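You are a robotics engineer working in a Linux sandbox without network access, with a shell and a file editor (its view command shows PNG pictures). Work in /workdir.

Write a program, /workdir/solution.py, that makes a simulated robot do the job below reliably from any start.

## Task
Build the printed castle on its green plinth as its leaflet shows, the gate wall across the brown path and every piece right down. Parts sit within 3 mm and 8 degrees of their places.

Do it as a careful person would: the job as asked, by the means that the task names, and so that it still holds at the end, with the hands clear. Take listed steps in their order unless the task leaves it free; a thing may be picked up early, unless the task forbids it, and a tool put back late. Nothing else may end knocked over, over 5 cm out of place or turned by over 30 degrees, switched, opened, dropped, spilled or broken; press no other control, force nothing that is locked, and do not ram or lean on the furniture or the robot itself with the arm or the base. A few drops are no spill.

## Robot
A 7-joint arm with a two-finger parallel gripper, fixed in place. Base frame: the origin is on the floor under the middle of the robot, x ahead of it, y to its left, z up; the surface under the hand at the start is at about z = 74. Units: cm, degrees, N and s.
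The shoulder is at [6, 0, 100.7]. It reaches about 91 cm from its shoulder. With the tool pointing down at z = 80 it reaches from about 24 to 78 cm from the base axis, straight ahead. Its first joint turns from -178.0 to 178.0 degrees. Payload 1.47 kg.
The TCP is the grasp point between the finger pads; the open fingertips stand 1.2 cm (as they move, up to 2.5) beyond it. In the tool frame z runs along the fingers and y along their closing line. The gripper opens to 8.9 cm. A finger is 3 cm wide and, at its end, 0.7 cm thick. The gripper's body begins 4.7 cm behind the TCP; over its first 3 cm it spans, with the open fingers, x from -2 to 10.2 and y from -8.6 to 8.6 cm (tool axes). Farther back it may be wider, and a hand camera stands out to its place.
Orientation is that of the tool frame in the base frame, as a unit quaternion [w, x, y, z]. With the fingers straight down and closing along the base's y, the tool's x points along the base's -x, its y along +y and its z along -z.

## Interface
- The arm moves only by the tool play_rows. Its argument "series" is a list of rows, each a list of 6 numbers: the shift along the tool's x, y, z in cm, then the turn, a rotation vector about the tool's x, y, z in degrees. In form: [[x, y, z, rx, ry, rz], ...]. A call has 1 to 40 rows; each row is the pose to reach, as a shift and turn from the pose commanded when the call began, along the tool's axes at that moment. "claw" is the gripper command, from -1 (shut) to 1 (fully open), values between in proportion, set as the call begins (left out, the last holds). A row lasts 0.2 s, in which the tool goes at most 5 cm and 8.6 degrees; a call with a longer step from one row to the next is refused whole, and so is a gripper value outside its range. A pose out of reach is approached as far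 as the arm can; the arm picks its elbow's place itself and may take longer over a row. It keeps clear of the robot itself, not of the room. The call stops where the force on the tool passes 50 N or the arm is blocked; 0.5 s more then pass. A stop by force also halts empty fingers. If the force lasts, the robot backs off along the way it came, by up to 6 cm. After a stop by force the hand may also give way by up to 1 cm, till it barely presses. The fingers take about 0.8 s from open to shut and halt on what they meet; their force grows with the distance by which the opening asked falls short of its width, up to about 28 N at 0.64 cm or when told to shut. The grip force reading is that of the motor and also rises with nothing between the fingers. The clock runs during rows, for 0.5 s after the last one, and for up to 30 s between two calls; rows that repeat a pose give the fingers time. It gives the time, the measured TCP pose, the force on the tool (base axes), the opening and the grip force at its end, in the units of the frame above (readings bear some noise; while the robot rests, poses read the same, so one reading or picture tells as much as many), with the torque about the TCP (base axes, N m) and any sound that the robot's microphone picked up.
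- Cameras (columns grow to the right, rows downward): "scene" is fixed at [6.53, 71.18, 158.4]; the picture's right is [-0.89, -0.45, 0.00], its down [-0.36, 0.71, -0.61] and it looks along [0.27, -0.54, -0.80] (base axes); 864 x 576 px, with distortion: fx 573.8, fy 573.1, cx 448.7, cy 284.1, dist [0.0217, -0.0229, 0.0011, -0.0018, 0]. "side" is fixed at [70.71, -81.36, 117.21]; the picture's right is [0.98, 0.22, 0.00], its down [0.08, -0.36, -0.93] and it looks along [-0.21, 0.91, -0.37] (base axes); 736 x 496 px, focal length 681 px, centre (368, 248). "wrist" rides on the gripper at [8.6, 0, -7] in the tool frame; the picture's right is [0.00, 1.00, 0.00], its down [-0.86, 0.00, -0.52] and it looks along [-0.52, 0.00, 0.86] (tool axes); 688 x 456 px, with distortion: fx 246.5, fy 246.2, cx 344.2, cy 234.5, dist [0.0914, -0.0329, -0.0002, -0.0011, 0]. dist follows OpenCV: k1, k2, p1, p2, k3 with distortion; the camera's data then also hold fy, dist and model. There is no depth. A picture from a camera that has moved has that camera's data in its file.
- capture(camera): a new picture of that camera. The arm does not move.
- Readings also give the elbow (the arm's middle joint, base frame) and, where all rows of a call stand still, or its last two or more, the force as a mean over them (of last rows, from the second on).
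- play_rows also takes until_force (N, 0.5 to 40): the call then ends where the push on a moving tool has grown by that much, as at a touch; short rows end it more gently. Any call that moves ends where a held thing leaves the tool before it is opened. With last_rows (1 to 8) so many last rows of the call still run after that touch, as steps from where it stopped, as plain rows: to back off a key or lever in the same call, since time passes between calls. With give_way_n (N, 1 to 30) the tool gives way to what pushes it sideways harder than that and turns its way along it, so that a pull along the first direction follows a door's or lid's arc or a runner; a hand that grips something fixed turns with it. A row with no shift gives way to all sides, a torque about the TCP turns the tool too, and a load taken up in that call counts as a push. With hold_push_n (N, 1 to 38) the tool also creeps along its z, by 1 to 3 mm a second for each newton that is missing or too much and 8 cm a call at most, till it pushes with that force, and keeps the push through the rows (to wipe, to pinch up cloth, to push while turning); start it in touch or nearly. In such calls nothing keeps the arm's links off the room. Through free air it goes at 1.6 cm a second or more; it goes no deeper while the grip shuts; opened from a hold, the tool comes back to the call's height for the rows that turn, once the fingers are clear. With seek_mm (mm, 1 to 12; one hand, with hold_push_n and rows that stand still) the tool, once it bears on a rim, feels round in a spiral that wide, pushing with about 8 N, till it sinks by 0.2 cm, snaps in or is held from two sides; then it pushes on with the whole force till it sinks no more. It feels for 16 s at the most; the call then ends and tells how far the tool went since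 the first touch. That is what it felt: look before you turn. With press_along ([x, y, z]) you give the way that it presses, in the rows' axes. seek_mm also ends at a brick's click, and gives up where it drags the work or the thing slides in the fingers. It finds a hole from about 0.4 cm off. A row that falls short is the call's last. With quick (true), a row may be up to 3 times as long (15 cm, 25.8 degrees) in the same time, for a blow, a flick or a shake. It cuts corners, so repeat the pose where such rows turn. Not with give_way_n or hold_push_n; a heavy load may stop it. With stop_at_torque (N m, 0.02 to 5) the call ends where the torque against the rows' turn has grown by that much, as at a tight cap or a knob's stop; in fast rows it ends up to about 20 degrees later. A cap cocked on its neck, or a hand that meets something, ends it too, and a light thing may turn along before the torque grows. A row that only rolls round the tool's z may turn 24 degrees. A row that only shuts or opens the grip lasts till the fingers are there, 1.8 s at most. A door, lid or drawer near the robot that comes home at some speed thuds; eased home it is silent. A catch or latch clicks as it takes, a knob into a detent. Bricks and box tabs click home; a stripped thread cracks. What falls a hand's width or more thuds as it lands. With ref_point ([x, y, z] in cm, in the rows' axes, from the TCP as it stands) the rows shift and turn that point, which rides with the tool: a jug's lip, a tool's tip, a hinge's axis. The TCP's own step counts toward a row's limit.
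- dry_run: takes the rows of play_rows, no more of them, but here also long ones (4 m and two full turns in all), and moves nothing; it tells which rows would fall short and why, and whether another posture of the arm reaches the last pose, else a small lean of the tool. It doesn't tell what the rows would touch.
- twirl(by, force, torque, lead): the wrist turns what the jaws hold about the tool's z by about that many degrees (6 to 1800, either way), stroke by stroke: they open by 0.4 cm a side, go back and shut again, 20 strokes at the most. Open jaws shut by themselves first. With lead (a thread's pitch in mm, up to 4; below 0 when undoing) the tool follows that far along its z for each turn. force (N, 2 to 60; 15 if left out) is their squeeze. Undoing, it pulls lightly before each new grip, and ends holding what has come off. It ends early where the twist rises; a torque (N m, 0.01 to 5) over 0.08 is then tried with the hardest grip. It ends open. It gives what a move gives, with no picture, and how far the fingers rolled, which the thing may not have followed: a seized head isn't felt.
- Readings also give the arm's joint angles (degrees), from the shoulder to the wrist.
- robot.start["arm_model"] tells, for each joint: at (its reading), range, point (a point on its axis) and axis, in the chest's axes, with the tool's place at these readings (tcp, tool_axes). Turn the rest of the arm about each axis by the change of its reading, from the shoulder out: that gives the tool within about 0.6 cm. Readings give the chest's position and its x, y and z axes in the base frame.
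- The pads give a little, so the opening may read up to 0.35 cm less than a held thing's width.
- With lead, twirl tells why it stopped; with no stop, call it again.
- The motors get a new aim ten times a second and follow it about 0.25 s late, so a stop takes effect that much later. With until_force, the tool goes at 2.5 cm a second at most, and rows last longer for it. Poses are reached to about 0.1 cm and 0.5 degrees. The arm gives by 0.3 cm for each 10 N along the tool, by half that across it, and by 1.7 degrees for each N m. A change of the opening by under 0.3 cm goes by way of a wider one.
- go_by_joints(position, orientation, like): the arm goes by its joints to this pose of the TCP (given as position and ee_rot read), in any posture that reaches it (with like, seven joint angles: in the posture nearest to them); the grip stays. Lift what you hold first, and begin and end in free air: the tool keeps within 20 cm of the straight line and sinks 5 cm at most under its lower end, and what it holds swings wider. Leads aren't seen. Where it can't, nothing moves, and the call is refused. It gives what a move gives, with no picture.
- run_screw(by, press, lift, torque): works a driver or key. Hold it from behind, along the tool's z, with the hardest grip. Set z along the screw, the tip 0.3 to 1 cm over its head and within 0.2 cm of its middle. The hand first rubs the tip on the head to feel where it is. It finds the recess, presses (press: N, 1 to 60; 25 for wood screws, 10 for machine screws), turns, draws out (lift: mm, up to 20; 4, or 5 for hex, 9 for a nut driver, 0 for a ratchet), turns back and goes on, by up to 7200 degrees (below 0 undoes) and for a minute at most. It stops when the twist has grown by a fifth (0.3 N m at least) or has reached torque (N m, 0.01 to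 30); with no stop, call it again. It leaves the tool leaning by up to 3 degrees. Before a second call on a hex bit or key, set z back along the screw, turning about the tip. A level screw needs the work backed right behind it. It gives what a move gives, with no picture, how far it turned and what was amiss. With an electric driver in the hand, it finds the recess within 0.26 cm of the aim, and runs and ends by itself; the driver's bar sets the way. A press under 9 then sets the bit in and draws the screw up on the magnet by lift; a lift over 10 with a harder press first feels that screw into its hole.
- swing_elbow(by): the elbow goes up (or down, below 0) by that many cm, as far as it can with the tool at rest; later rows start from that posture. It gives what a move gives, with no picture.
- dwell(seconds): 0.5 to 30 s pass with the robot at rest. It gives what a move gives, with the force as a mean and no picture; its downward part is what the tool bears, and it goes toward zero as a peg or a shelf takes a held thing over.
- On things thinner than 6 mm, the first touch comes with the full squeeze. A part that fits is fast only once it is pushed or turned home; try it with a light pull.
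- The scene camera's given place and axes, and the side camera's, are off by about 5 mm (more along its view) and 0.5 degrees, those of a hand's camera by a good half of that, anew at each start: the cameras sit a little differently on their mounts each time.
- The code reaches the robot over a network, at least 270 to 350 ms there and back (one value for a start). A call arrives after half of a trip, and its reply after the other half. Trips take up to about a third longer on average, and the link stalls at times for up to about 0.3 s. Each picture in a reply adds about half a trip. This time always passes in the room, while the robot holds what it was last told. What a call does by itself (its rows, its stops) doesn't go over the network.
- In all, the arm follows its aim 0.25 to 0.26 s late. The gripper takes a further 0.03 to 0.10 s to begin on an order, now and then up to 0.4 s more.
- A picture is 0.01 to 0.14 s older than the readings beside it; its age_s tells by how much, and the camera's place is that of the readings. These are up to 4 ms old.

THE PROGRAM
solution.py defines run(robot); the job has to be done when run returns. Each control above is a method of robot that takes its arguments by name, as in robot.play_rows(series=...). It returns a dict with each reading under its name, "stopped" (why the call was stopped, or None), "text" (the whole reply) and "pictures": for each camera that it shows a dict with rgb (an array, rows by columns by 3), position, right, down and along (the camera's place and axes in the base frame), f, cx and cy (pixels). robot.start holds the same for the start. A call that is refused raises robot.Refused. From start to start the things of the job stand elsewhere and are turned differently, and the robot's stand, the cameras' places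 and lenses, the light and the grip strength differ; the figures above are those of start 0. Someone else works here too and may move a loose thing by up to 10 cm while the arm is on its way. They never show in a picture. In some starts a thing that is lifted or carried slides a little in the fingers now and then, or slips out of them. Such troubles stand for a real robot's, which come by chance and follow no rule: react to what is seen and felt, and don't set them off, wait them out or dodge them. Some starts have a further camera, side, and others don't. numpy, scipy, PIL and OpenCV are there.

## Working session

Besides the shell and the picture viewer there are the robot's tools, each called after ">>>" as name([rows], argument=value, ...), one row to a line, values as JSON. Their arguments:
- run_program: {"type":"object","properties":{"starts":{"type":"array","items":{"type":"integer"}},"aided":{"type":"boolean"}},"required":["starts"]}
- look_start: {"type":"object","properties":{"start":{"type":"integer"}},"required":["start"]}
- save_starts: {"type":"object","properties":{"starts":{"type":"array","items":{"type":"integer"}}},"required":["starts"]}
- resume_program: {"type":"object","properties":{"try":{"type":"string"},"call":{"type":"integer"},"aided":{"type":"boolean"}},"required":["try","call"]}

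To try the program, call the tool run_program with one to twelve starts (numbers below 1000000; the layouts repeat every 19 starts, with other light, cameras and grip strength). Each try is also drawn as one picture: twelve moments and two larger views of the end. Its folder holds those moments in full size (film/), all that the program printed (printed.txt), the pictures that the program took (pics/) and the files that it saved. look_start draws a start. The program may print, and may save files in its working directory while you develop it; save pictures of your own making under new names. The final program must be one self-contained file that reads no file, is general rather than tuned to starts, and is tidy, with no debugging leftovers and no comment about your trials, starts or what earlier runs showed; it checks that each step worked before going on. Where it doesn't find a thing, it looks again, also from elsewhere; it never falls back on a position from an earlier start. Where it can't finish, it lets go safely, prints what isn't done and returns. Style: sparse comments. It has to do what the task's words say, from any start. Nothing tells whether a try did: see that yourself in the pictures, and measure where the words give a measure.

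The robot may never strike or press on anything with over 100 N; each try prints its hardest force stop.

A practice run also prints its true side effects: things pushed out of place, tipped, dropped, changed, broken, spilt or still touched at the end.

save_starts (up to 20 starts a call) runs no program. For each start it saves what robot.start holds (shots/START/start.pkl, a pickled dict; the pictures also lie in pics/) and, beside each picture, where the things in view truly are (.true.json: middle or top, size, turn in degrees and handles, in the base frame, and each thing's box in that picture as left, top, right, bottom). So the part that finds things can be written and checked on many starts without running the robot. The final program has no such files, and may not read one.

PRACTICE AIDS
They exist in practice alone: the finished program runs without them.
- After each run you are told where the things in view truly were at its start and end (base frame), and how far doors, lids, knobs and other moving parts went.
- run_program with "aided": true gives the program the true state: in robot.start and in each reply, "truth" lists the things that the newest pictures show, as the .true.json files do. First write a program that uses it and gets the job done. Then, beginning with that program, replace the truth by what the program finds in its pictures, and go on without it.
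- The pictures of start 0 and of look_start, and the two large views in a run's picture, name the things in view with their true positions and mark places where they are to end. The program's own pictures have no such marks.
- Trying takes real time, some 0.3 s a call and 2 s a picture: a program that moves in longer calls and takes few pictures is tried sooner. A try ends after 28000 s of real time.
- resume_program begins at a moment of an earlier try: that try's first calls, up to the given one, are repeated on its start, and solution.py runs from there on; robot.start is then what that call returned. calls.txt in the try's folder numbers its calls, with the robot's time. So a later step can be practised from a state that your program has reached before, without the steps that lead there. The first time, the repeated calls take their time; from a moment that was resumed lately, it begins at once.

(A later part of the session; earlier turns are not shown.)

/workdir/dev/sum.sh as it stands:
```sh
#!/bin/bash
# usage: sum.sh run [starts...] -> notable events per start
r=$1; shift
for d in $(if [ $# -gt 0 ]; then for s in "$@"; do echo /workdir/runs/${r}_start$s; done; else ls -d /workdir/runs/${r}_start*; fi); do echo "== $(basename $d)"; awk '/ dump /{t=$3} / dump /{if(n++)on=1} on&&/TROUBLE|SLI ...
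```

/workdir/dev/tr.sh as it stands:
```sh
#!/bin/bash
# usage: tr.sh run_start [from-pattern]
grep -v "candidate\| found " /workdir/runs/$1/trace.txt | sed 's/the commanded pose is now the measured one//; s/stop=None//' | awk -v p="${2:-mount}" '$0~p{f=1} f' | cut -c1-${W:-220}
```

>>> run_program(starts=[400,401,402,403,404,405,406,407,408,409,410,411])

```text
start 400: the program ran to its end; ended at 1089 s after 511 calls; force stops 0; side effects: none; picture: runs/030_start400/film.png
truly, at the start (base frame, cm): castle plinth middle [55.5, 1.0, 75.3], turned -90.0 degrees; round tower middle [38.2, 24.8, 77.9], turned 103.0 degrees; tower battlement middle [37.6, 4.6, 75.2], turned 148.0 degrees; pointed turret middle [75.2, 43.3, 77.0], turned 179.0 degrees; round tower middle [36.6, 39.9, 77.9], turned -117.0 degrees; tower battlement middle [59.6, 29.4, 75.2], turned 136.0 degrees; pointed turret middle [68.5, 46.1, 77.0], turned 1.0 degrees; round tower middle [61.4, 20.8, 77.9], turned -93.0 degrees; tower battlement middle [60.7, 46.6, 75.2], turned 10.0 degrees; pointed turret middle [46.4, 18.4, 77.0], turned 151.0 degrees; round tower middle [80.0, 35.5, 77.9], turned -29.0 degrees; tower battlement middle [77.3, 22.6, 75.2], turned 141.0 degrees; pointed turret middle [47.4, 25.3, 77.0], turned 147.0 degrees; plain wall middle [52.0, -20.0, 76.6], turned 77.0 degrees; plain wall middle [59.7, -26.1, 76.6], turned -92.0 degrees; plain wall middle [70.0, -15.2, 76.6], turned -150.0 degrees
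truly, at the end (base frame, cm): castle plinth middle [55.5, 1.0, 75.3], turned -90.0 degrees; round tower middle [63.0, 8.5, 79.5], turned -180.0 degrees; tower battlement middle [63.0, -6.4, 83.8], turned 180.0 degrees; pointed turret middle [48.1, -6.4, 87.1], turned 90.0 degrees; round tower middle [48.0, 8.5, 79.5], turned -90.0 degrees; tower battlement middle [63.1, 8.5, 83.8], turned 135.0 degrees; pointed turret middle [48.1, 8.6, 87.1], turned -1.0 degrees; round tower middle [63.0, -6.4, 79.5], turned -90.0 degrees; tower battlement middle [48.1, -6.4, 83.8], turned -45.0 degrees; pointed turret middle [63.0, -6.4, 87.1], turned 90.0 degrees; round tower middle [48.0, -6.4, 79.5], turned 0.0 degrees; tower battlement middle [48.1, 8.6, 83.8], turned 135.0 degrees; pointed turret middle [63.1, 8.5, 87.1], turned 90.0 degrees; plain wall middle [63.0, 1.0, 78.2], turned -90.0 degrees; plain wall middle [55.6, -6.4, 78.2], turned 0.0 degrees; plain wall middle [55.6, 8.5, 78.2], turned -180.0 degrees
The tower has slipped out of the fingers.
The turret has slipped out of the fingers.
The castle stands.

start 401: the program ran to its end; ended at 1089 s after 497 calls; force stops 0; side effects: none; picture: runs/030_start401/film.png
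truly, at the start (base frame, cm): castle plinth middle [52.5, 19.5, 75.3], turned -44.0 degrees; round tower middle [45.5, 3.9, 77.9], turned 124.0 degrees; tower battlement middle [21.6, 24.1, 75.2], turned -171.0 degrees; pointed turret middle [29.8, 50.7, 77.0], turned 46.0 degrees; round tower middle [32.6, 22.8, 77.9], turned -111.0 degrees; tower battlement middle [11.7, 38.3, 75.2], turned -7.0 degrees; pointed turret middle [47.3, 36.1, 77.0], turned 16.0 degrees; round tower middle [16.7, 47.0, 77.9], turned -157.0 degrees; tower battlement middle [43.5, 46.9, 75.2], turned 16.0 degrees; pointed turret middle [52.1, 61.9, 77.0], turned 13.0 degrees; round tower middle [56.9, 36.0, 77.9], turned -136.0 degrees; tower battlement middle [39.2, 33.2, 75.2], turned -58.0 degrees; pointed turret middle [45.3, 56.5, 77.0], turned -45.0 degrees; plain wall middle [64.0, -0.5, 76.6], turned -22.0 degrees; plain wall middle [67.9, 6.7, 76.6], turned -40.0 degrees; plain wall middle [78.7, 9.6, 76.6], turned -126.0 degrees
truly, at the end (base frame, cm): castle plinth middle [52.5, 19.5, 75.3], turned -44.0 degrees; round tower middle [52.3, 30.1, 79.5], turned 136.0 degrees; tower battlement middle [42.0, 19.4, 83.8], turned 136.0 degrees; pointed turret middle [42.0, 19.4, 87.1], turned 48.0 degrees; round tower middle [41.9, 19.3, 79.5], turned -134.0 degrees; tower battlement middle [52.7, 8.9, 83.8], turned -89.0 degrees; pointed turret middle [63.2, 19.7, 87.1], turned -44.0 degrees; round tower middle [52.7, 8.9, 79.5], turned -134.0 degrees; tower battlement middle [52.4, 30.2, 83.8], turned -44.0 degrees; pointed turret middle [52.8, 8.9, 87.1], turned -44.0 degrees; round tower middle [63.1, 19.7, 79.5], turned -134.0 degrees; tower battlement middle [63.2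, 19.7, 83.8], turned -89.0 degrees; pointed turret middle [52.4, 30.1, 87.1], turned -43.0 degrees; plain wall middle [47.2, 24.8, 78.2], turned 46.0 degrees; plain wall middle [57.8, 24.9, 78.2], turned -44.0 degrees; plain wall middle [57.9, 14.3, 78.2], turned -134.0 degrees
Setback: the turret wasn't where it had been.
The castle stands.

start 402: the program ran to its end; ended at 959 s after 438 calls; force stops 0; side effects: none; picture: runs/030_start402/film.png
truly, at the start (base frame, cm): castle plinth middle [40.0, 5.2, 75.3], turned -93.0 degrees; round tower middle [23.1, -0.4, 77.9], turned 149.0 degrees; tower battlement middle [28.8, 23.6, 75.2], turned -103.0 degrees; pointed turret middle [23.7, 16.3, 77.0], turned 153.0 degrees; round tower middle [35.1, 52.9, 77.9], turned -46.0 degrees; tower battlement middle [62.1, 35.7, 75.2], turned -112.0 degrees; pointed turret middle [23.4, 50.3, 77.0], turned -129.0 degrees; round tower middle [48.9, 37.5, 77.9], turned -59.0 degrees; tower battlement middle [31.4, 42.4, 75.2], turned 75.0 degrees; pointed turret middle [59.3, 43.8, 77.0], turned -172.0 degrees; round tower middle [42.2, 22.2, 77.9], turned 100.0 degrees; tower battlement middle [44.1, 45.9, 75.2], turned -134.0 degrees; pointed turret middle [33.6, 31.2, 77.0], turned 21.0 degrees; plain wall middle [33.4, -16.6, 76.6], turned -70.0 degrees; plain wall middle [40.4, -14.4, 76.6], turned -83.0 degrees; plain wall middle [55.0, -16.4, 76.6], turned -132.0 degrees
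truly, at the end (base frame, cm): castle plinth middle [40.0, 5.2, 75.3], turned -93.0 degrees; round tower middle [32.9, 13.1, 79.5], turned 177.0 degrees; tower battlement middle [47.2, -2.6, 83.8], turned 177.0 degrees; pointed turret middle [47.9, 12.3, 87.1], turned -2.0 degrees; round tower middle [32.2, -1.9, 79.5], turned -93.0 degrees; tower battlement middle [32.9, 13.1, 83.8], turned -138.0 degrees; pointed turret middle [32.2, -1.9, 87.1], turned 177.0 degrees; round tower middle [47.9, 12.3, 79.5], turned -93.0 degrees; tower battlement middle [47.9, 12.3, 83.8], turned 43.0 degrees; pointed turret middle [33.0, 13.1, 87.1], turned 176.0 degrees; round tower middle [47.2, -2.6, 79.5], turned 87.0 degrees; tower battlement middle [32.2, -1.9, 83.8], turned 177.0 degrees; pointed turret middle [47.2, -2.6, 87.1], turned -3.0 degrees; plain wall middle [47.6, 4.9, 78.2], turned 87.0 degrees; plain wall middle [39.7, -2.3, 78.2], turned -2.0 degrees; plain wall middle [40.4, 12.7, 78.2], turned 177.0 degrees
Setback: the keep wasn't where it had been.
The castle stands.

start 403: the simulator could not run this start; take another

start 404: the program ran to its end; ended at 1028 s after 466 calls; force stops 0; side effects: none; picture: runs/030_start404/film.png
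truly, at the start (base frame, cm): castle plinth middle [55.5, 1.0, 75.3], turned -90.0 degrees; round tower middle [45.6, 41.1, 77.9], turned -178.0 degrees; tower battlement middle [38.5, 26.9, 75.2], turned -91.0 degrees; pointed turret middle [39.0, 43.5, 77.0], turned 63.0 degrees; round tower middle [46.2, 21.5, 77.9], turned -96.0 degrees; tower battlement middle [59.5, 26.5, 75.2], turned -89.0 degrees; pointed turret middle [60.9, 19.0, 77.0], turned 69.0 degrees; round tower middle [64.1, 40.0, 77.9], turned 133.0 degrees; tower battlement middle [38.3, 16.0, 75.2], turned -168.0 degrees; pointed turret middle [54.4, 16.8, 77.0], turned 140.0 degrees; round tower middle [68.3, 19.1, 77.9], turned 172.0 degrees; tower battlement middle [80.5, 29.1, 75.2], turned 22.0 degrees; pointed turret middle [70.2, 29.9, 77.0], turned -67.0 degrees; plain wall middle [43.7, -28.3, 76.6], turned -4.0 degrees; plain wall middle [50.4, -14.3, 76.6], turned 26.0 degrees; plain wall middle [69.8, -16.8, 76.6], turned -114.0 degrees
truly, at the end (base frame, cm): castle plinth middle [55.5, 1.0, 75.3], turned -90.0 degrees; round tower middle [48.0, -6.5, 79.5], turned 180.0 degrees; tower battlement middle [48.1, 8.6, 83.8], turned -135.0 degrees; pointed turret middle [48.1, -6.4, 87.1], turned -1.0 degrees; round tower middle [63.0, 8.5, 79.5], turned -90.0 degrees; tower battlement middle [63.1, 8.5, 83.8], turned -135.0 degrees; pointed turret middle [63.1, 8.5, 87.1], turned 1.0 degrees; round tower middle [48.0, 8.5, 79.5], turned 90.0 degrees; tower battlement middle [63.1, -6.4, 83.8], turned -180.0 degrees; pointed turret middle [63.1, -6.4, 87.1], turned 89.0 degrees; round tower middle [63.0, -6.5, 79.5], turned 180.0 degrees; tower battlement middle [48.1, -6.5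, 83.8], turned 0.0 degrees; pointed turret middle [48.1, 8.6, 87.1], turned -91.0 degrees; plain wall middle [55.6, -6.4, 78.2], turned 0.0 degrees; plain wall middle [55.6, 8.5, 78.2], turned 0.0 degrees; plain wall middle [63.0, 1.1, 78.2], turned -90.0 degrees
Setback: the fingers didn't get round the wall.
The castle stands.

start 405: the simulator could not run this start; take another

start 406: the program ran to its end; ended at 1055 s after 483 calls; force stops 0; side effects: none; picture: runs/030_start406/film.png
truly, at the start (base frame, cm): castle plinth middle [56.2, 29.3, 75.3], turned -45.0 degrees; round tower middle [37.3, 53.9, 77.9], turned 33.0 degrees; tower battlement middle [29.6, 37.4, 75.2], turned 53.0 degrees; pointed turret middle [34.6, 43.7, 77.0], turned -2.0 degrees; round tower middle [17.9, 50.2, 77.9], turned -171.0 degrees; tower battlement middle [28.4, 66.6, 75.2], turned -95.0 degrees; pointed turret middle [38.8, 24.1, 77.0], turned 112.0 degrees; round tower middle [48.9, 49.0, 77.9], turned 28.0 degrees; tower battlement middle [41.8, 38.3, 75.2], turned -92.0 degrees; pointed turret middle [26.3, 54.1, 77.0], turned 8.0 degrees; round tower middle [39.9, 75.0, 77.9], turned 42.0 degrees; tower battlement middle [54.9, 62.5, 75.2], turned -152.0 degrees; pointed turret middle [41.6, 59.9, 77.0], turned 2.0 degrees; plain wall middle [64.9, 10.4, 76.6], turned -40.0 degrees; plain wall middle [69.4, 11.4, 76.6], turned -41.0 degrees; plain wall middle [77.8, 25.6, 76.6], turned 174.0 degrees
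truly, at the end (base frame, cm): castle plinth middle [56.2, 29.3, 75.3], turned -45.0 degrees; round tower middle [56.3, 40.0, 79.5], turned 45.0 degrees; tower battlement middle [56.3, 40.0, 83.7], turned 45.0 degrees; pointed turret middle [66.9, 29.4, 87.1], turned -46.0 degrees; round tower middle [45.7, 29.3, 79.5], turned -135.0 degrees; tower battlement middle [45.7, 29.3, 83.8], turned -135.0 degrees; pointed turret middle [56.3, 40.0, 87.1], turned 46.0 degrees; round tower middle [66.8, 29.4, 79.5], turned 45.0 degrees; tower battlement middle [66.9, 29.4, 83.8], turned 180.0 degrees; pointed turret middle [56.3, 18.8, 87.1], turned -45.0 degrees; round tower middle [56.2, 18.8, 79.5], turned 135.0 degrees; tower battlement middle [56.3, 18.8, 83.8], turned -180.0 degrees; pointed turret middle [45.7, 29.3, 87.1], turned -46.0 degrees; plain wall middle [51.0, 34.7, 78.2], turned 45.0 degrees; plain wall middle [61.6, 24.1, 78.2], turned 45.0 degrees; plain wall middle [61.6, 34.7, 78.2], turned 135.0 degrees
The tower has slipped out of the fingers.
Setback: the battlement wasn't where it had been.
The castle stands.

start 407: the program ran to its end; ended at 973 s after 430 calls; force stops 0; side effects: none; picture: runs/030_start407/film.png
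truly, at the start (base frame, cm): castle plinth middle [41.1, 34.5, 75.3], turned -39.0 degrees; round tower middle [16.5, 38.2, 77.9], turned 118.0 degrees; tower battlement middle [11.8, 44.3, 75.2], turned -45.0 degrees; pointed turret middle [1.5, 47.3, 77.0], turned 161.0 degrees; round tower middle [34.4, 71.8, 77.9], turned -103.0 degrees; tower battlement middle [9.2, 52.4, 75.2], turned 150.0 degrees; pointed turret middle [6.6, 62.3, 77.0], turned -69.0 degrees; round tower middle [17.9, 68.8, 77.9], turned -124.0 degrees; tower battlement middle [24.2, 43.6, 75.2], turned -32.0 degrees; pointed turret middle [29.4, 23.4, 77.0], turned -86.0 degrees; round tower middle [31.6, 50.4, 77.9], turned 69.0 degrees; tower battlement middle [26.8, 56.1, 75.2], turned -51.0 degrees; pointed turret middle [17.6, 59.5, 77.0], turned -158.0 degrees; plain wall middle [56.9, 20.9, 76.6], turned -37.0 degrees; plain wall middle [61.2, 5.6, 76.6], turned -121.0 degrees; plain wall middle [61.4, 25.4, 76.6], turned 155.0 degrees
truly, at the end (base frame, cm): castle plinth middle [41.1, 34.5, 75.3], turned -39.0 degrees; round tower middle [40.0, 45.1, 79.5], turned 141.0 degrees; tower battlement middle [30.6, 33.4, 83.8], turned -84.0 degrees; pointed turret middle [30.7, 33.4, 87.1], turned 141.0 degrees; round tower middle [42.2, 24.0, 79.5], turned -129.0 degrees; tower battlement middle [42.3, 24.0, 83.8], turned 96.0 degrees; pointed turret middle [42.3, 24.0, 87.1], turned -129.0 degrees; round tower middle [30.6, 33.4, 79.5], turned -129.0 degrees; tower battlement middle [51.7, 35.6, 83.8], turned -84.0 degrees; pointed turret middle [51.8, 35.6, 87.1], turned -133.0 degrees; round tower middle [51.7, 35.6, 79.5], turned 51.0 degrees; tower battlement middle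 [40.1, 45.1, 83.8], turned -84.0 degrees; pointed turret middle [40.1, 45.1, 87.1], turned 141.0 degrees; plain wall middle [45.8, 40.3, 78.2], turned -39.0 degrees; plain wall middle [47.0, 29.9, 78.2], turned -129.0 degrees; plain wall middle [35.3, 39.3, 78.2], turned -129.0 degrees
The castle stands.

start 408: the program ran to its end; ended at 915 s after 436 calls; force stops 0; side effects: none; picture: runs/030_start408/film.png
truly, at the start (base frame, cm): castle plinth middle [49.1, 29.3, 75.3], turned -45.0 degrees; round tower middle [25.4, 31.4, 77.9], turned 86.0 degrees; tower battlement middle [4.8, 51.9, 75.2], turned 99.0 degrees; pointed turret middle [32.0, 25.8, 77.0], turned -168.0 degrees; round tower middle [40.5, 55.1, 77.9], turned -103.0 degrees; tower battlement middle [28.0, 62.4, 75.2], turned -145.0 degrees; pointed turret middle [48.0, 65.0, 77.0], turned -85.0 degrees; round tower middle [15.4, 42.1, 77.9], turned -2.0 degrees; tower battlement middle [35.5, 48.3, 75.2], turned -38.0 degrees; pointed turret middle [19.0, 49.8, 77.0], turned -56.0 degrees; round tower middle [60.0, 44.3, 77.9], turned 176.0 degrees; tower battlement middle [27.6, 42.2, 75.2], turned 58.0 degrees; pointed turret middle [35.3, 37.8, 77.0], turned -66.0 degrees; plain wall middle [57.4, 0.7, 76.6], turned -111.0 degrees; plain wall middle [61.0, 13.0, 76.6], turned -69.0 degrees; plain wall middle [71.5, 22.2, 76.6], turned -100.0 degrees
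truly, at the end (base frame, cm): castle plinth middle [49.2, 29.3, 75.3], turned -45.0 degrees; round tower middle [49.2, 40.0, 79.5], turned 135.0 degrees; tower battlement middle [49.2, 18.8, 83.8], turned 46.0 degrees; pointed turret middle [49.3, 40.0, 87.1], turned 45.0 degrees; round tower middle [38.6, 29.3, 79.5], turned -45.0 degrees; tower battlement middle [38.6, 29.4, 83.8], turned 180.0 degrees; pointed turret middle [49.3, 18.8, 87.1], turned -135.0 degrees; round tower middle [49.2, 18.7, 79.5], turned 44.0 degrees; tower battlement middle [59.8, 29.4, 83.8], turned -90.0 degrees; pointed turret middle [38.7, 29.4, 87.1], turned -45.0 degrees; round tower middle [59.8, 29.3, 79.5], turned -135.0 degrees; tower battlement middle [49.2, 40.0, 83.8], turned 0.0 degrees; pointed turret middle [59.9, 29.4, 87.1], turned -136.0 degrees; plain wall middle [54.6, 24.1, 78.2], turned -135.0 degrees; plain wall middle [54.6, 34.6, 78.2], turned -45.0 degrees; plain wall middle [44.0, 34.7, 78.2], turned -135.0 degrees
The castle stands.

start 409: the program ran to its end; ended at 1019 s after 484 calls; force stops 0; side effects: none; picture: runs/030_start409/film.png
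truly, at the start (base frame, cm): castle plinth middle [49.1, 29.3, 75.3], turned -45.0 degrees; round tower middle [35.5, 21.1, 77.9], turned 178.0 degrees; tower battlement middle [35.2, 56.1, 75.2], turned 20.0 degrees; pointed turret middle [48.7, 55.7, 77.0], turned -79.0 degrees; round tower middle [21.2, 36.7, 77.9], turned -94.0 degrees; tower battlement middle [28.9, 32.2, 75.2], turned 179.0 degrees; pointed turret middle [15.2, 41.3, 77.0], turned 166.0 degrees; round tower middle [64.2, 39.5, 77.9], turned -64.0 degrees; tower battlement middle [26.1, 62.2, 75.2], turned -47.0 degrees; pointed turret middle [55.3, 48.3, 77.0], turned -139.0 degrees; round tower middle [29.2, 46.7, 77.9], turned 4.0 degrees; tower battlement middle [46.3, 70.2, 75.2], turned -55.0 degrees; pointed turret middle [22.4, 56.0, 77.0], turned 122.0 degrees; plain wall middle [60.2, 10.5, 76.6], turned -34.0 degrees; plain wall middle [65.9, 15.1, 76.6], turned -20.0 degrees; plain wall middle [71.2, 20.2, 76.6], turned -55.0 degrees
truly, at the end (base frame, cm): castle plinth middle [49.1, 29.3, 75.3], turned -45.0 degrees; round tower middle [59.8, 29.3, 79.5], turned -134.0 degrees; tower battlement middle [49.3, 40.0, 83.8], turned 0.0 degrees; pointed turret middle [49.3, 40.0, 87.1], turned -135.0 degrees; round tower middle [49.2, 18.7, 79.5], turned -45.0 degrees; tower battlement middle [59.8, 29.4, 83.8], turned -180.0 degrees; pointed turret middle [38.7, 29.4, 87.1], turned 135.0 degrees; round tower middle [49.2, 40.0, 79.5], turned -45.0 degrees; tower battlement middle [38.6, 29.4, 83.8], turned -90.0 degrees; pointed turret middle [59.9, 29.4, 87.1], turned -136.0 degrees; round tower middle [38.6, 29.4, 79.5], turned 45.0 degrees; tower battlement middle [49.2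, 18.8, 83.8], turned -90.0 degrees; pointed turret middle [49.3, 18.8, 87.1], turned 45.0 degrees; plain wall middle [54.5, 34.6, 78.2], turned -45.0 degrees; plain wall middle [43.9, 34.6, 78.2], turned 45.0 degrees; plain wall middle [54.6, 24.0, 78.2], turned 45.0 degrees
The storey has slipped out of the fingers.
The castle stands.

start 410: the simulator could not run this start; take another

start 411: the simulator could not run this start; take another
```

```bash
cd /workdir; ls runs | grep ^030; W=130 dev/sum.sh 030; grep -h " push " runs/030_*/trace.txt | awk '{print $3}' | sort | uniq -c
```

```text
030_start400
030_start401
030_start402
030_start403
030_start404
030_start405
030_start406
030_start407
030_start408
030_start409
030_start410
030_start411
== 030_start400
0134 !slip tower <60.1 11.3 86.1 yaw 1.2 tilt 0.4>
0159 found tower <55.0 16.5 74.0 yaw -177.2 tilt 0.0> 0.0
0259 move tower <80.1 35.5 74.0 yaw -29.2 tilt 0.0> 0 1.2 [15.7 30.0] [25.0 30.0] <39.6 38.5 74.0 yaw -20.0 tilt 0.0>
0292 held tower [0.5 0.7 0.6] [0.0, -0.0, -0.2] [0.0, 0.0, -0.0] SLID
0534 held battlement [0.5 0.5 0.6] [0.0, 0.0, 0.3] [-0.1, 1.0, 2.5] SLID
0682 !slip turret <49.8 23.2 91.0 yaw -40.8 tilt 0.3>
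0703 found turret <47.4 25.3 74.0 yaw -121.2 tilt 0.0> 0.0
0810 move turret <75.3 43.3 74.0 yaw -0.6 tilt 0.0> 0 1.2 [10.6 30.0] [-8.7 30.0] <50.8 22.4 74.0 yaw -20.0 tilt 0.0>
0810 held turret [0.3 0.8 0.7] [0.0, -0.0, -0.8] [0.0, 0.0, -0.0] SLID
0881 move storey <79.0 -34.6 74.0 yaw -12.5 tilt 0.0> 0 1.2 [-12.4 30.0] [0.0 30.0] <49.4 -25.2 74.0 yaw 0.0 tilt 0.0>
0986 held flag [0.4 0.4 0.4] [0.0, -1.2, -1.1] [2.4, -0.0, -0.7] SLID
0986 stuck flag [0 0]
0986 held flag [0.6 0.6 0.5] [0.0, 0.0, -0.7] [0.0, -0.0, -0.0] SLID
== 030_start401
0393 move keep <86.3 -0.2 74.0 yaw 47.1 tilt 0.0> 0 1.6 [47.0 40.0] [40.0 40.0] <57.8 -7.0 74.0 yaw 40.0 tilt 0.0>
0621 !the turret wasn't where it had been
0633 found turret <39.2 40.5 74.0 yaw 174.7 tilt 0.0> 0.0
0787 move turret <52.0 61.8 74.0 yaw 14.0 tilt 0.0> 0 1.2 [2.7 30.0] [28.7 30.0] <37.5 38.5 74.0 yaw 40.0 tilt 0.0>
0865 move storey <86.9 18.2 74.0 yaw 26.9 tilt 0.0> 0 2.0 [26.8 50.0] [60.0 50.0] <57.8 -7.0 74.0 yaw 60.0 tilt 0.0>
0938 move roof <88.4 -9.6 74.0 yaw 12.1 tilt 0.0> 0 1.6 [12.1 40.0] [40.0 40.0] <57.8 -7.0 74.0 yaw 40.0 tilt 0.0>
== 030_start402
0303 move wall <40.2 -14.4 74.0 yaw 96.8 tilt 0.0> 0 3.5 [-53.1 0.0] [-40.0 0.0] <48.0 27.3 74.0 yaw 140.0 tilt 0.0>
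0303 held wall [0.3 0.3 0.5] [-0.2, 0.2, 0.0] [0.6, 0.6, -0.0] SLID
0410 !the keep wasn't where it had been
0418 found keep <48.0 -13.5 74.0 yaw 13.1 tilt 0.0> 0.0
0810 held storey [0.6 0.6 0.6] [0.1, -0.0, 0.0] [-0.1, 0.0, 0.0] SLID
== 030_start403
== 030_start404
0287 !the fingers didn't get round the wall
0302 found keep <47.0 -22.6 74.0 yaw 6.6 tilt 0.0> 0.0
0367 move wall <43.5 -28.4 74.0 yaw 176.3 tilt 0.0> 0 1.0 [-3.6 -0.0] [260.0 0.0] <62.7 -22.4 74.0 yaw 80.0 tilt 0.0>
0615 move battlement <80.5 29.1 74.0 yaw 21.2 tilt 0.0> 0 1.2 [-12.5 30.0] [6.2 30.0] <48.0 27.3 74.0 yaw 40.0 tilt 0.0>
0879 move roof <75.5 -39.3 74.0 yaw 15.4 tilt 0.0> 0 1.6 [15.3 40.0] [20.0 40.0] <48.0 -26.6 74.0 yaw 20.0 tilt 0.0>
== 030_start405
== 030_start406
0209 move tower <39.8 75.0 74.0 yaw 42.2 tilt 0.0> 0 1.2 [42.1 30.0] [60.0 30.0] <13.0 52.5 74.0 yaw 60.0 tilt 0.0>
0209 !slip tower <40.0 74.7 85.7 yaw 42.5 tilt 0.2>
0228 found tower <40.5 73.3 76.2 yaw -71.8 tilt 90.0> 0.0
0233 move tower <40.5 73.3 76.2 yaw -71.8 tilt 90.0> 0 2.6 [-71.8 -34.0] [0.0 56.0] <13.0 52.5 74.0 yaw 21.2 tilt 0.0>
0233 held tower [0.2 0.3 0.5] [0.0, -0.0, 0.0] [-0.0, 1.7, 1.0] SLID
0450 held wall [0.4 0.5 0.6] [0.0, -0.0, -0.5] [0.7, 0.5, -0.1] SLID
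0485 move keep <90.8 8.4 74.0 yaw 96.0 tilt 0.0> 0 1.6 [6.0 40.0] [130.0 40.0] <12.3 52.5 74.0 yaw -140.0 tilt 0.0>
0648 !the battlement wasn't where it had been
0658 found battlement <21.7 63.1 74.0 yaw -5.3 tilt 0.0> 0.0
0837 held turret [0.7 0.6 0.7] [0.1, 0.0, 0.0] [-0.1, 0.2, 0.0] SLID
0881 held turret [0.7 0.6 0.7] [0.1, 0.0, -0.2] [-0.2, -0.4, 0.0] SLID
== 030_start407
0425 move keep <81.1 38.8 74.0 yaw 92.4 tilt 0.0> 0 4.5 [62.4 50.0] [-80.0 50.0] <51.5 -0.7 74.0 yaw -80.0 tilt 0.0>
== 030_start408
0161 held tower [0.5 0.6 0.5] [0.0, -0.0, -0.5] [0.0, -0.0, -0.2] SLID
0373 move keep <88.3 14.1 74.0 yaw 66.2 tilt 0.0> 0 2.0 [-23.7 50.0] [70.0 50.0] <54.3 4.2 74.0 yaw 160.0 tilt 0.0>
0565 held battlement [0.3 0.6 0.5] [0.0, 0.0, 0.2] [0.0, 0.0, 0.6] SLID
0720 held turret [0.9 0.9 0.7] [-0.0, -0.0, -0.2] [0.0, -0.0, 0.0] SLID
0800 held roof [0.5 0.5 0.5] [0.0, 0.1, 0.1] [-0.2, 0.3, 0.2] SLID
== 030_start409
0380 move keep <85.8 18.6 74.0 yaw 53.4 tilt 0.0> 0 1.6 [53.4 40.0] [60.0 40.0] <56.4 4.2 74.0 yaw 60.0 tilt 0.0>
0551 move battlement <46.3 70.1 74.0 yaw 34.8 tilt 0.0> 0 1.2 [46.0 30.0] [31.2 30.0] <31.9 43.4 74.0 yaw 20.0 tilt 0.0>
0764 !slip storey <68.2 -10.1 84.6 yaw 20.4 tilt 0.4>
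0784 found storey <73.4 -17.1 76.3 yaw -117.6 tilt 90.0> 0.0
0807 move storey <73.4 -17.1 76.3 yaw -117.6 tilt 90.0> 0 1.9 [242.3 -42.0] [60.0 40.0] <55.5 1.1 74.3 yaw 60.0 tilt 8.0>
0878 held storey [0.5 0.6 0.6] [0.0, -0.0, -0.2] [0.0, 0.0, -0.0] SLID
0914 held roof [0.3 0.6 0.6] [0.0, -0.0, -0.6] [0.0, 0.0, -0.1] SLID
== 030_start410
== 030_start411
      4 12
    162 4
     11 8
```

View /workdir/runs/030_start406/film.png

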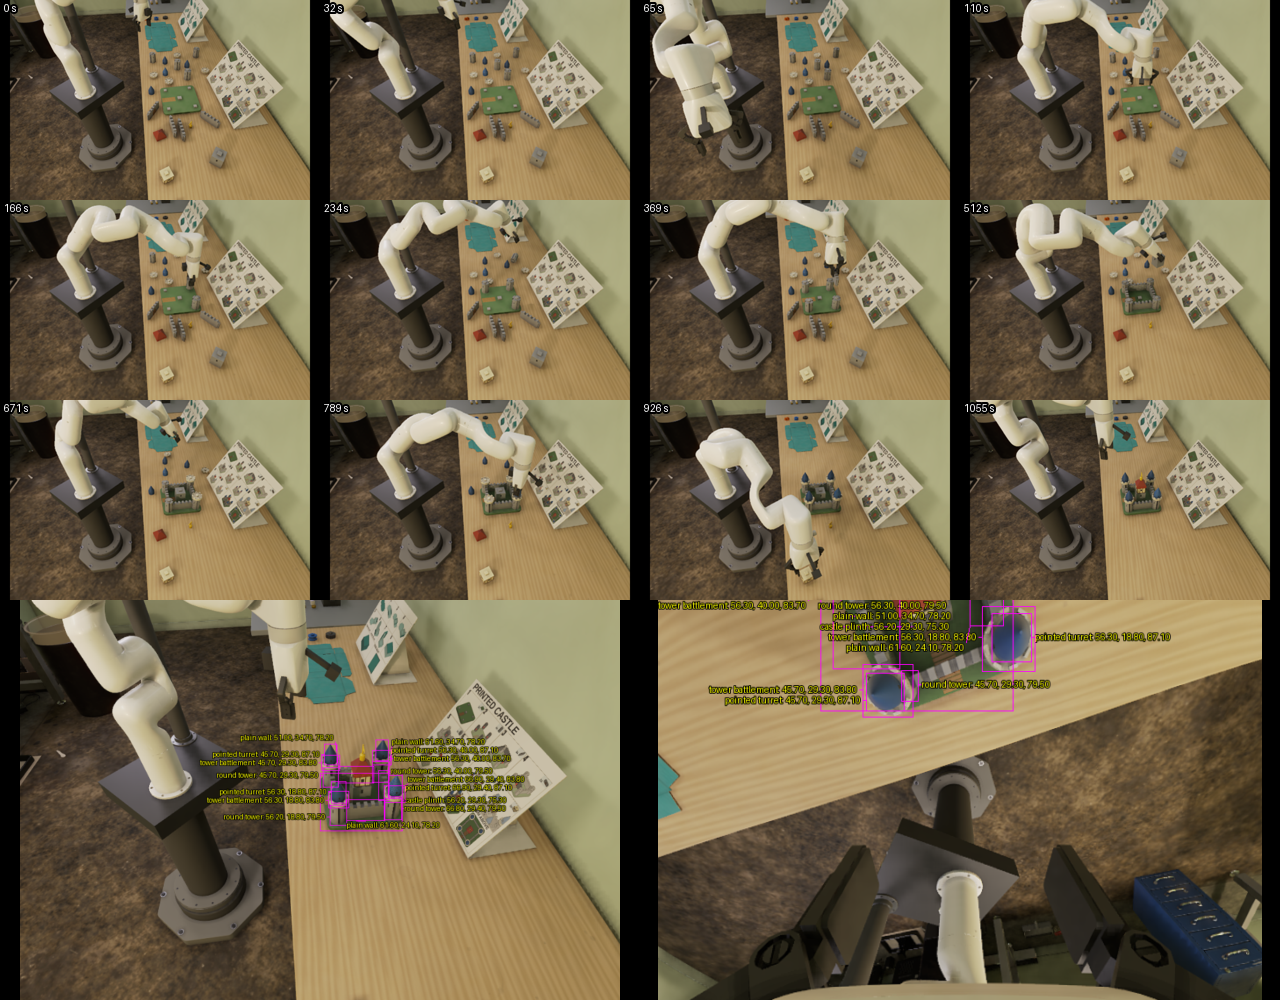

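```bash
cd /workdir; ls runs/030_start403 runs/030_start405 | head; W=170 dev/tr.sh 030_start400 "STEP flag" | sed 's/q=\[[^]]*\]//' | head -48
```

```text
runs/030_start403:
pics
printed.txt
solution.py
state_0000.pkl
trace.txt

runs/030_start405:
pics
printed.txt
2180 STEP flag 8.35 <56.52 -39.97 74.00 yaw 131.0 tilt 0.0> [180.00 0.00] 3.70
2182 play 3 [55.63, 0.99, 95.87] [-0.05, 0.02, 0.09] {} t=989.3 F=[-0.3, 1.3, 0.1] op=6.44 g=0   
2186 play 16 [56.52, -39.97, 86.5] [-0.02, -0.06, -0.14] {'claw': -0.16572717023675299} t=994.3 F=[-1.0, 1.2, 0.3] op=3.73 g=0   ['mean forc
2188 play 2 [56.52, -39.97, 83.9] [-0.13, 0.01, -0.01] {} t=995.8 F=[-0.7, -0.7, 0.8] op=3.73 g=0   
2190 look <56.50 -39.99 83.83 yaw -48.9 tilt 179.7>
2190 confirm flag 0.85 [-0.1, -0.0, -0.0] -0.18
2193 play 3 [56.42, -39.97, 76.8] [-0.32, 0.05, 0.04] {'until_force': 5} t=1000.8 F=[-0.4, 0.4, -0.1] op=3.73 g=0   
2195 look <56.22 -39.90 76.81 yaw -49.3 tilt 179.9>
2195 confirm flag 0.81 [-0.05, 0.06, -0.0] 4.59
2195 miss [-0.12, 0.1, -0.02]
2198 play 3 [56.22, -39.9, 76.81] [-0.09, -0.01, 0.06] {'claw': -1.0} t=1003.6 F=[0.1, 0.1, 0.1] op=1.48 g=27   ['mean force: [0.01, 0.09, 
2200 look <56.23 -39.90 76.81 yaw -49.3 tilt 179.9>
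2200 gripped 0.76 [-0.01, 0.06, 0.0] [0.07, -0.1, -3.01]
2212 play 39 [55.6, 0.89, 96.17] [0.07, 0.08, 0.26] {} t=1013.2 F=[0.6, -0.6, 0.1] op=1.48 g=28   ['mean force: [0.0, 0.21, 0.09]']
2214 look <55.80 0.98 96.41 yaw 92.7 tilt 179.7>
2215 held flag [0.43 0.48 0.48] [0.03, -1.24, -1.14] [2.42, -0.07, -0.75] SLID
2215 castle <55.70 1.03 74.00 yaw -90.1 tilt 0.0> 0.73 0.90 119
2215 error [1.19, 0.19, 2.45] [0.24, 2.37, -0.98]
2218 play 1 [55.6, 2.33, 95.16] [-0.12, -0.09, 0.09] {'give_way_n': 1} t=1015.8 F=[0.0, -0.7, -0.1] op=1.48 g=28   
2220 look <55.54 2.33 95.20 yaw 94.0 tilt 177.8>
2220 held flag [0.69 0.66 0.52] [-0.0, -0.0, -0.0] [-0.0, -0.0, 0.02] 
2220 castle <55.69 1.04 74.00 yaw -90.1 tilt 0.0> 0.72 0.91 242
2220 error [-0.01, -0.04, 1.29] [0.03, 0.18, 0.34]
2225 play 1 [55.59, 2.34, 93.69] [-0.06, -0.05, 0.73] {'give_way_n': 1, 'until_force': 4} t=1018.7 F=[0.2, -0.4, 0.5] op=1.48 g=28  stop=s
2225 push 4 [-0.06, -0.05, 0.51] [0.2, -0.4, 0.5]
2232 play 1 [55.59, 2.34, 93.57] [0.01, -0.01, 0.89] {'give_way_n': 1, 'until_force': 8} t=1020.1 F=[0.1, 0.3, 0.9] op=1.48 g=28  stop=sto
2232 push 8 [0.01, -0.01, 0.55] [0.1, 0.3, 0.9]
2239 play 1 [55.59, 2.34, 93.45] [0.18, -0.04, 1.01] {'give_way_n': 1, 'until_force': 12} t=1021.7 F=[0.1, 0.2, 0.5] op=1.48 g=28  stop=st
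2239 push 12 [0.18, -0.04, 0.55] [0.1, 0.2, 0.5]
2239 NOTE stuck flag [0 0]
2243 play 2 [55.77, 2.3, 95.16] [-0.02, 0.01, -0.03] {'give_way_n': 1} t=1023.0 F=[0.4, -0.2, 0.7] op=1.48 g=27   
2244 play 1 [55.59, 2.34, 95.16] [0.1, 0.02, -0.05] {'give_way_n': 1} t=1024.2 F=[-0.1, -0.1, 0.2] op=1.48 g=28   
2247 look <55.78 2.37 95.10 yaw 93.9 tilt 177.5>
2247 held flag [0.64 0.61 0.46] [0.0, -0.0, -0.01] [-0.0, 0.0, -0.01] 
2247 castle <55.68 1.02 74.00 yaw -90.1 tilt 0.0> 0.74 0.92 243
2247 error [-0.04, 0.22, 1.17] [0.18, -0.03, 0.25]
2250 play 1 [55.58, 2.33, 95.17] [-0.13, -0.03, 0.03] {'give_way_n': 1} t=1026.8 F=[-1.3, -0.2, -0.3] op=1.48 g=28   
2252 look <55.53 2.33 95.18 yaw 93.4 tilt 177.5>
2252 held flag [0.63 0.61 0.52] [0.0, -0.0, -0.03] [-0.0, 0.0, -0.02] 
2253 castle <55.67 1.03 74.00 yaw -90.1 tilt 0.0> 0.74 0.92 244
2253 error [-0.0, -0.03, 1.23] [0.15, -0.02, -0.26]
2257 play 1 [55.57, 2.33, 93.73] [-0.02, -0.02, 0.7] {'give_way_n': 1, 'until_force': 4} t=1029.7 F=[0.2, -0.5, 0.1] op=1.48 g=28  stop=st
2257 push 4 [-0.02, -0.02, 0.48] [0.2, -0.5, 0.1]
2263 play 1 [55.57, 2.33, 93.61] [0.06, -0.02, 0.83] {'give_way_n': 1, 'until_force': 8} t=1031.2 F=[0.1, -0.1, -0.6] op=1.48 g=28  stop=s
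2263 push 8 [0.06, -0.02, 0.49] [0.1, -0.1, -0.6]
2270 play 1 [55.57, 2.33, 93.49] [0.17, -0.01, 0.96] {'give_way_n': 1, 'until_force': 12} t=1032.7 F=[-0.8, 0.0, 0.6] op=1.48 g=28  stop=s
2270 push 12 [0.17, -0.01, 0.5] [-0.8, 0.0, 0.6]
2270 NOTE stuck flag [0 0]
```

```bash
cd /workdir; cat runs/030_start403/printed.txt | tail -5; tail -3 runs/030_start403/trace.txt | cut -c1-200; for s in 405 410 411; do echo $s; wc -l runs/030_start$s/trace.txt; tail -n 2 runs/030_start$s/printed.txt;  tail -n 1 runs/030_start$s/trace.txt | cut -c1-200; done; W=170 dev/tr.sh 030_start400 "STEP flag" | sed 's/q=\[[^]]*\]//' | sed -n 49,75p; grep -n "^def looks" -A6 dev/lib.py
```

```text
 988 candidate wall <73.45 11.08 74.00 yaw 129.9 tilt 0.0> 1.01 0.80 0 0.95
 988 candidate turret <24.63 42.06 74.00 yaw 55.2 tilt 0.0> 1.00 0.97 0 0.64
 988 candidate wall <70.20 6.51 74.00 yaw 134.4 tilt 0.0> 0.99 0.83 0 0.93
405
59 runs/030_start405/trace.txt
 138 candidate turret <38.50 22.80 74.00 yaw 10.9 tilt 0.0> 1.10 0.95 0 0.73
410
104 runs/030_start410/trace.txt
 168 mount [0.03, -0.06, -0.23] [0.15, 0.39, 0.49] 0.77 <50.22 30.73 74.00 yaw 48.6 tilt 0.0>
411
56 runs/030_start411/trace.txt
 100 candidate leaflet <76.63 37.19 74.00 yaw -47.8 tilt 0.0> 0.18 0.93 0 0.91
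2274 play 2 [55.74, 2.32, 95.2] [-0.02, 0.0, -0.04] {'give_way_n': 1} t=1034.1 F=[0.7, 0.3, 0.1] op=1.48 g=28   
2276 play 1 [55.57, 2.33, 95.2] [0.06, 0.03, -0.07] {'give_way_n': 1} t=1035.3 F=[0.1, 0.2, -0.4] op=1.48 g=28   
2278 look <55.73 2.38 95.13 yaw 93.7 tilt 177.5>
2278 held flag [0.65 0.62 0.50] [0.0, -0.0, 0.03] [-0.0, 0.0, -0.01] 
2279 castle <55.68 1.02 74.00 yaw -90.1 tilt 0.0> 0.73 0.93 243
2279 error [-0.04, 0.17, 1.21] [0.11, -0.11, 0.08]
2281 play 1 [55.58, 2.32, 95.18] [-0.13, -0.06, 0.04] {'give_way_n': 1} t=1037.7 F=[-0.1, 0.8, 0.1] op=1.48 g=28   
2283 look <55.53 2.26 95.20 yaw 93.7 tilt 177.5>
2283 held flag [0.65 0.63 0.52] [0.0, -0.0, -0.0] [-0.0, 0.0, -0.01] 
2284 castle <55.69 1.03 74.00 yaw -90.1 tilt 0.0> 0.74 0.92 241
2284 error [0.09, -0.04, 1.27] [0.11, -0.1, 0.06]
2286 play 1 [55.59, 2.34, 95.18] [-0.06, 0.0, 0.06] {'give_way_n': 1} t=1040.2 F=[0.6, -0.7, -0.1] op=1.48 g=28   
2288 look <55.59 2.33 95.17 yaw 93.7 tilt 177.7>
2288 held flag [0.65 0.66 0.50] [0.0, 0.0, -0.7] [0.0, -0.0, -0.0] SLID
2289 castle <55.68 1.02 74.00 yaw -90.1 tilt 0.0> 0.73 0.91 244
2289 error [-0.01, -0.01, 0.55] [-0.3, 0.15, 0.06]
2291 play 1 [55.59, 2.13, 95.17] [-0.03, 0.04, 0.06] {'give_way_n': 1} t=1042.7 F=[0.5, -0.2, 0.0] op=1.48 g=28   
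2295 play 1 [55.58, 2.13, 94.4] [0.03, -0.01, -0.04] {'give_way_n': 1, 'until_force': 4} t=1045.0 F=[1.0, -0.2, 0.0] op=1.48 g=28   
2304 play 7 [55.58, 2.13, 93.42] [-0.05, -0.03, 0.18] {'give_way_n': 1, 'until_force': 4} t=1047.5 F=[-0.1, -0.6, 1.0] op=1.48 g=28  stop=
2304 push 4 [-0.05, -0.03, -1.02] [-0.1, -0.6, 1.0]
2304 seated flag [0.24, -0.04, -1.02] [0.6, -0.1, 1.0]
2308 play 3 [55.53, 2.1, 93.6] [0.0, -0.02, 0.0] {'claw': -0.39571589627959414} t=1049.3 F=[-0.6, 0.2, -0.1] op=2.66 g=0   ['mean force: [
2309 play 3 [55.53, 2.08, 98.45] [0.03, -0.05, 0.07] {} t=1050.8 F=[0.4, -0.5, -1.3] op=2.66 g=0   
2312 look <55.67 2.06 98.45 yaw 93.7 tilt 177.4>
2312 stays flag 0.76 95 [0.01, 0.1, 0.03] [0.26, 0.28, 1.77]
2312 dump 1050
2313 play 3 [55.67, 2.06, 99.97] [-0.2, 0.05, -0.08] {} t=1053.2 F=[0.3, 0.9, 0.1] op=2.66 g=0   
64:def looks(run, t):
65-    """Number of pictures taken before the dump at time t (None: the end)."""
66-    n = 0
67-    for l in open(f'/workdir/runs/{run}/trace.txt'):
68-        n += ' look ' in l
69-        if t is not None and f'dump {t:04d}' in l: break
70-    return n
```

```bash
cd /workdir && wc -l dev/src/*.py && python3 dev/final.py && free -m && ls
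```

```text
  114 dev/src/a_head.py
  222 dev/src/b_parts.py
  265 dev/src/c_vision.py
  270 dev/src/d_search.py
  130 dev/src/d_tumbled.py
  142 dev/src/e_arm.py
  318 dev/src/f_plan.py
  306 dev/src/g_scene.py
  322 dev/src/h_build.py
 2089 total
unused fingerings kind
unused function run
2057 lines; long: [1601]
               total        used        free      shared  buff/cache   available
Mem:            3984         380        3550          13         290        3603
Swap:              0           0           0
__pycache__
dev
pics
runs
shots
solution.py
start0
v
```

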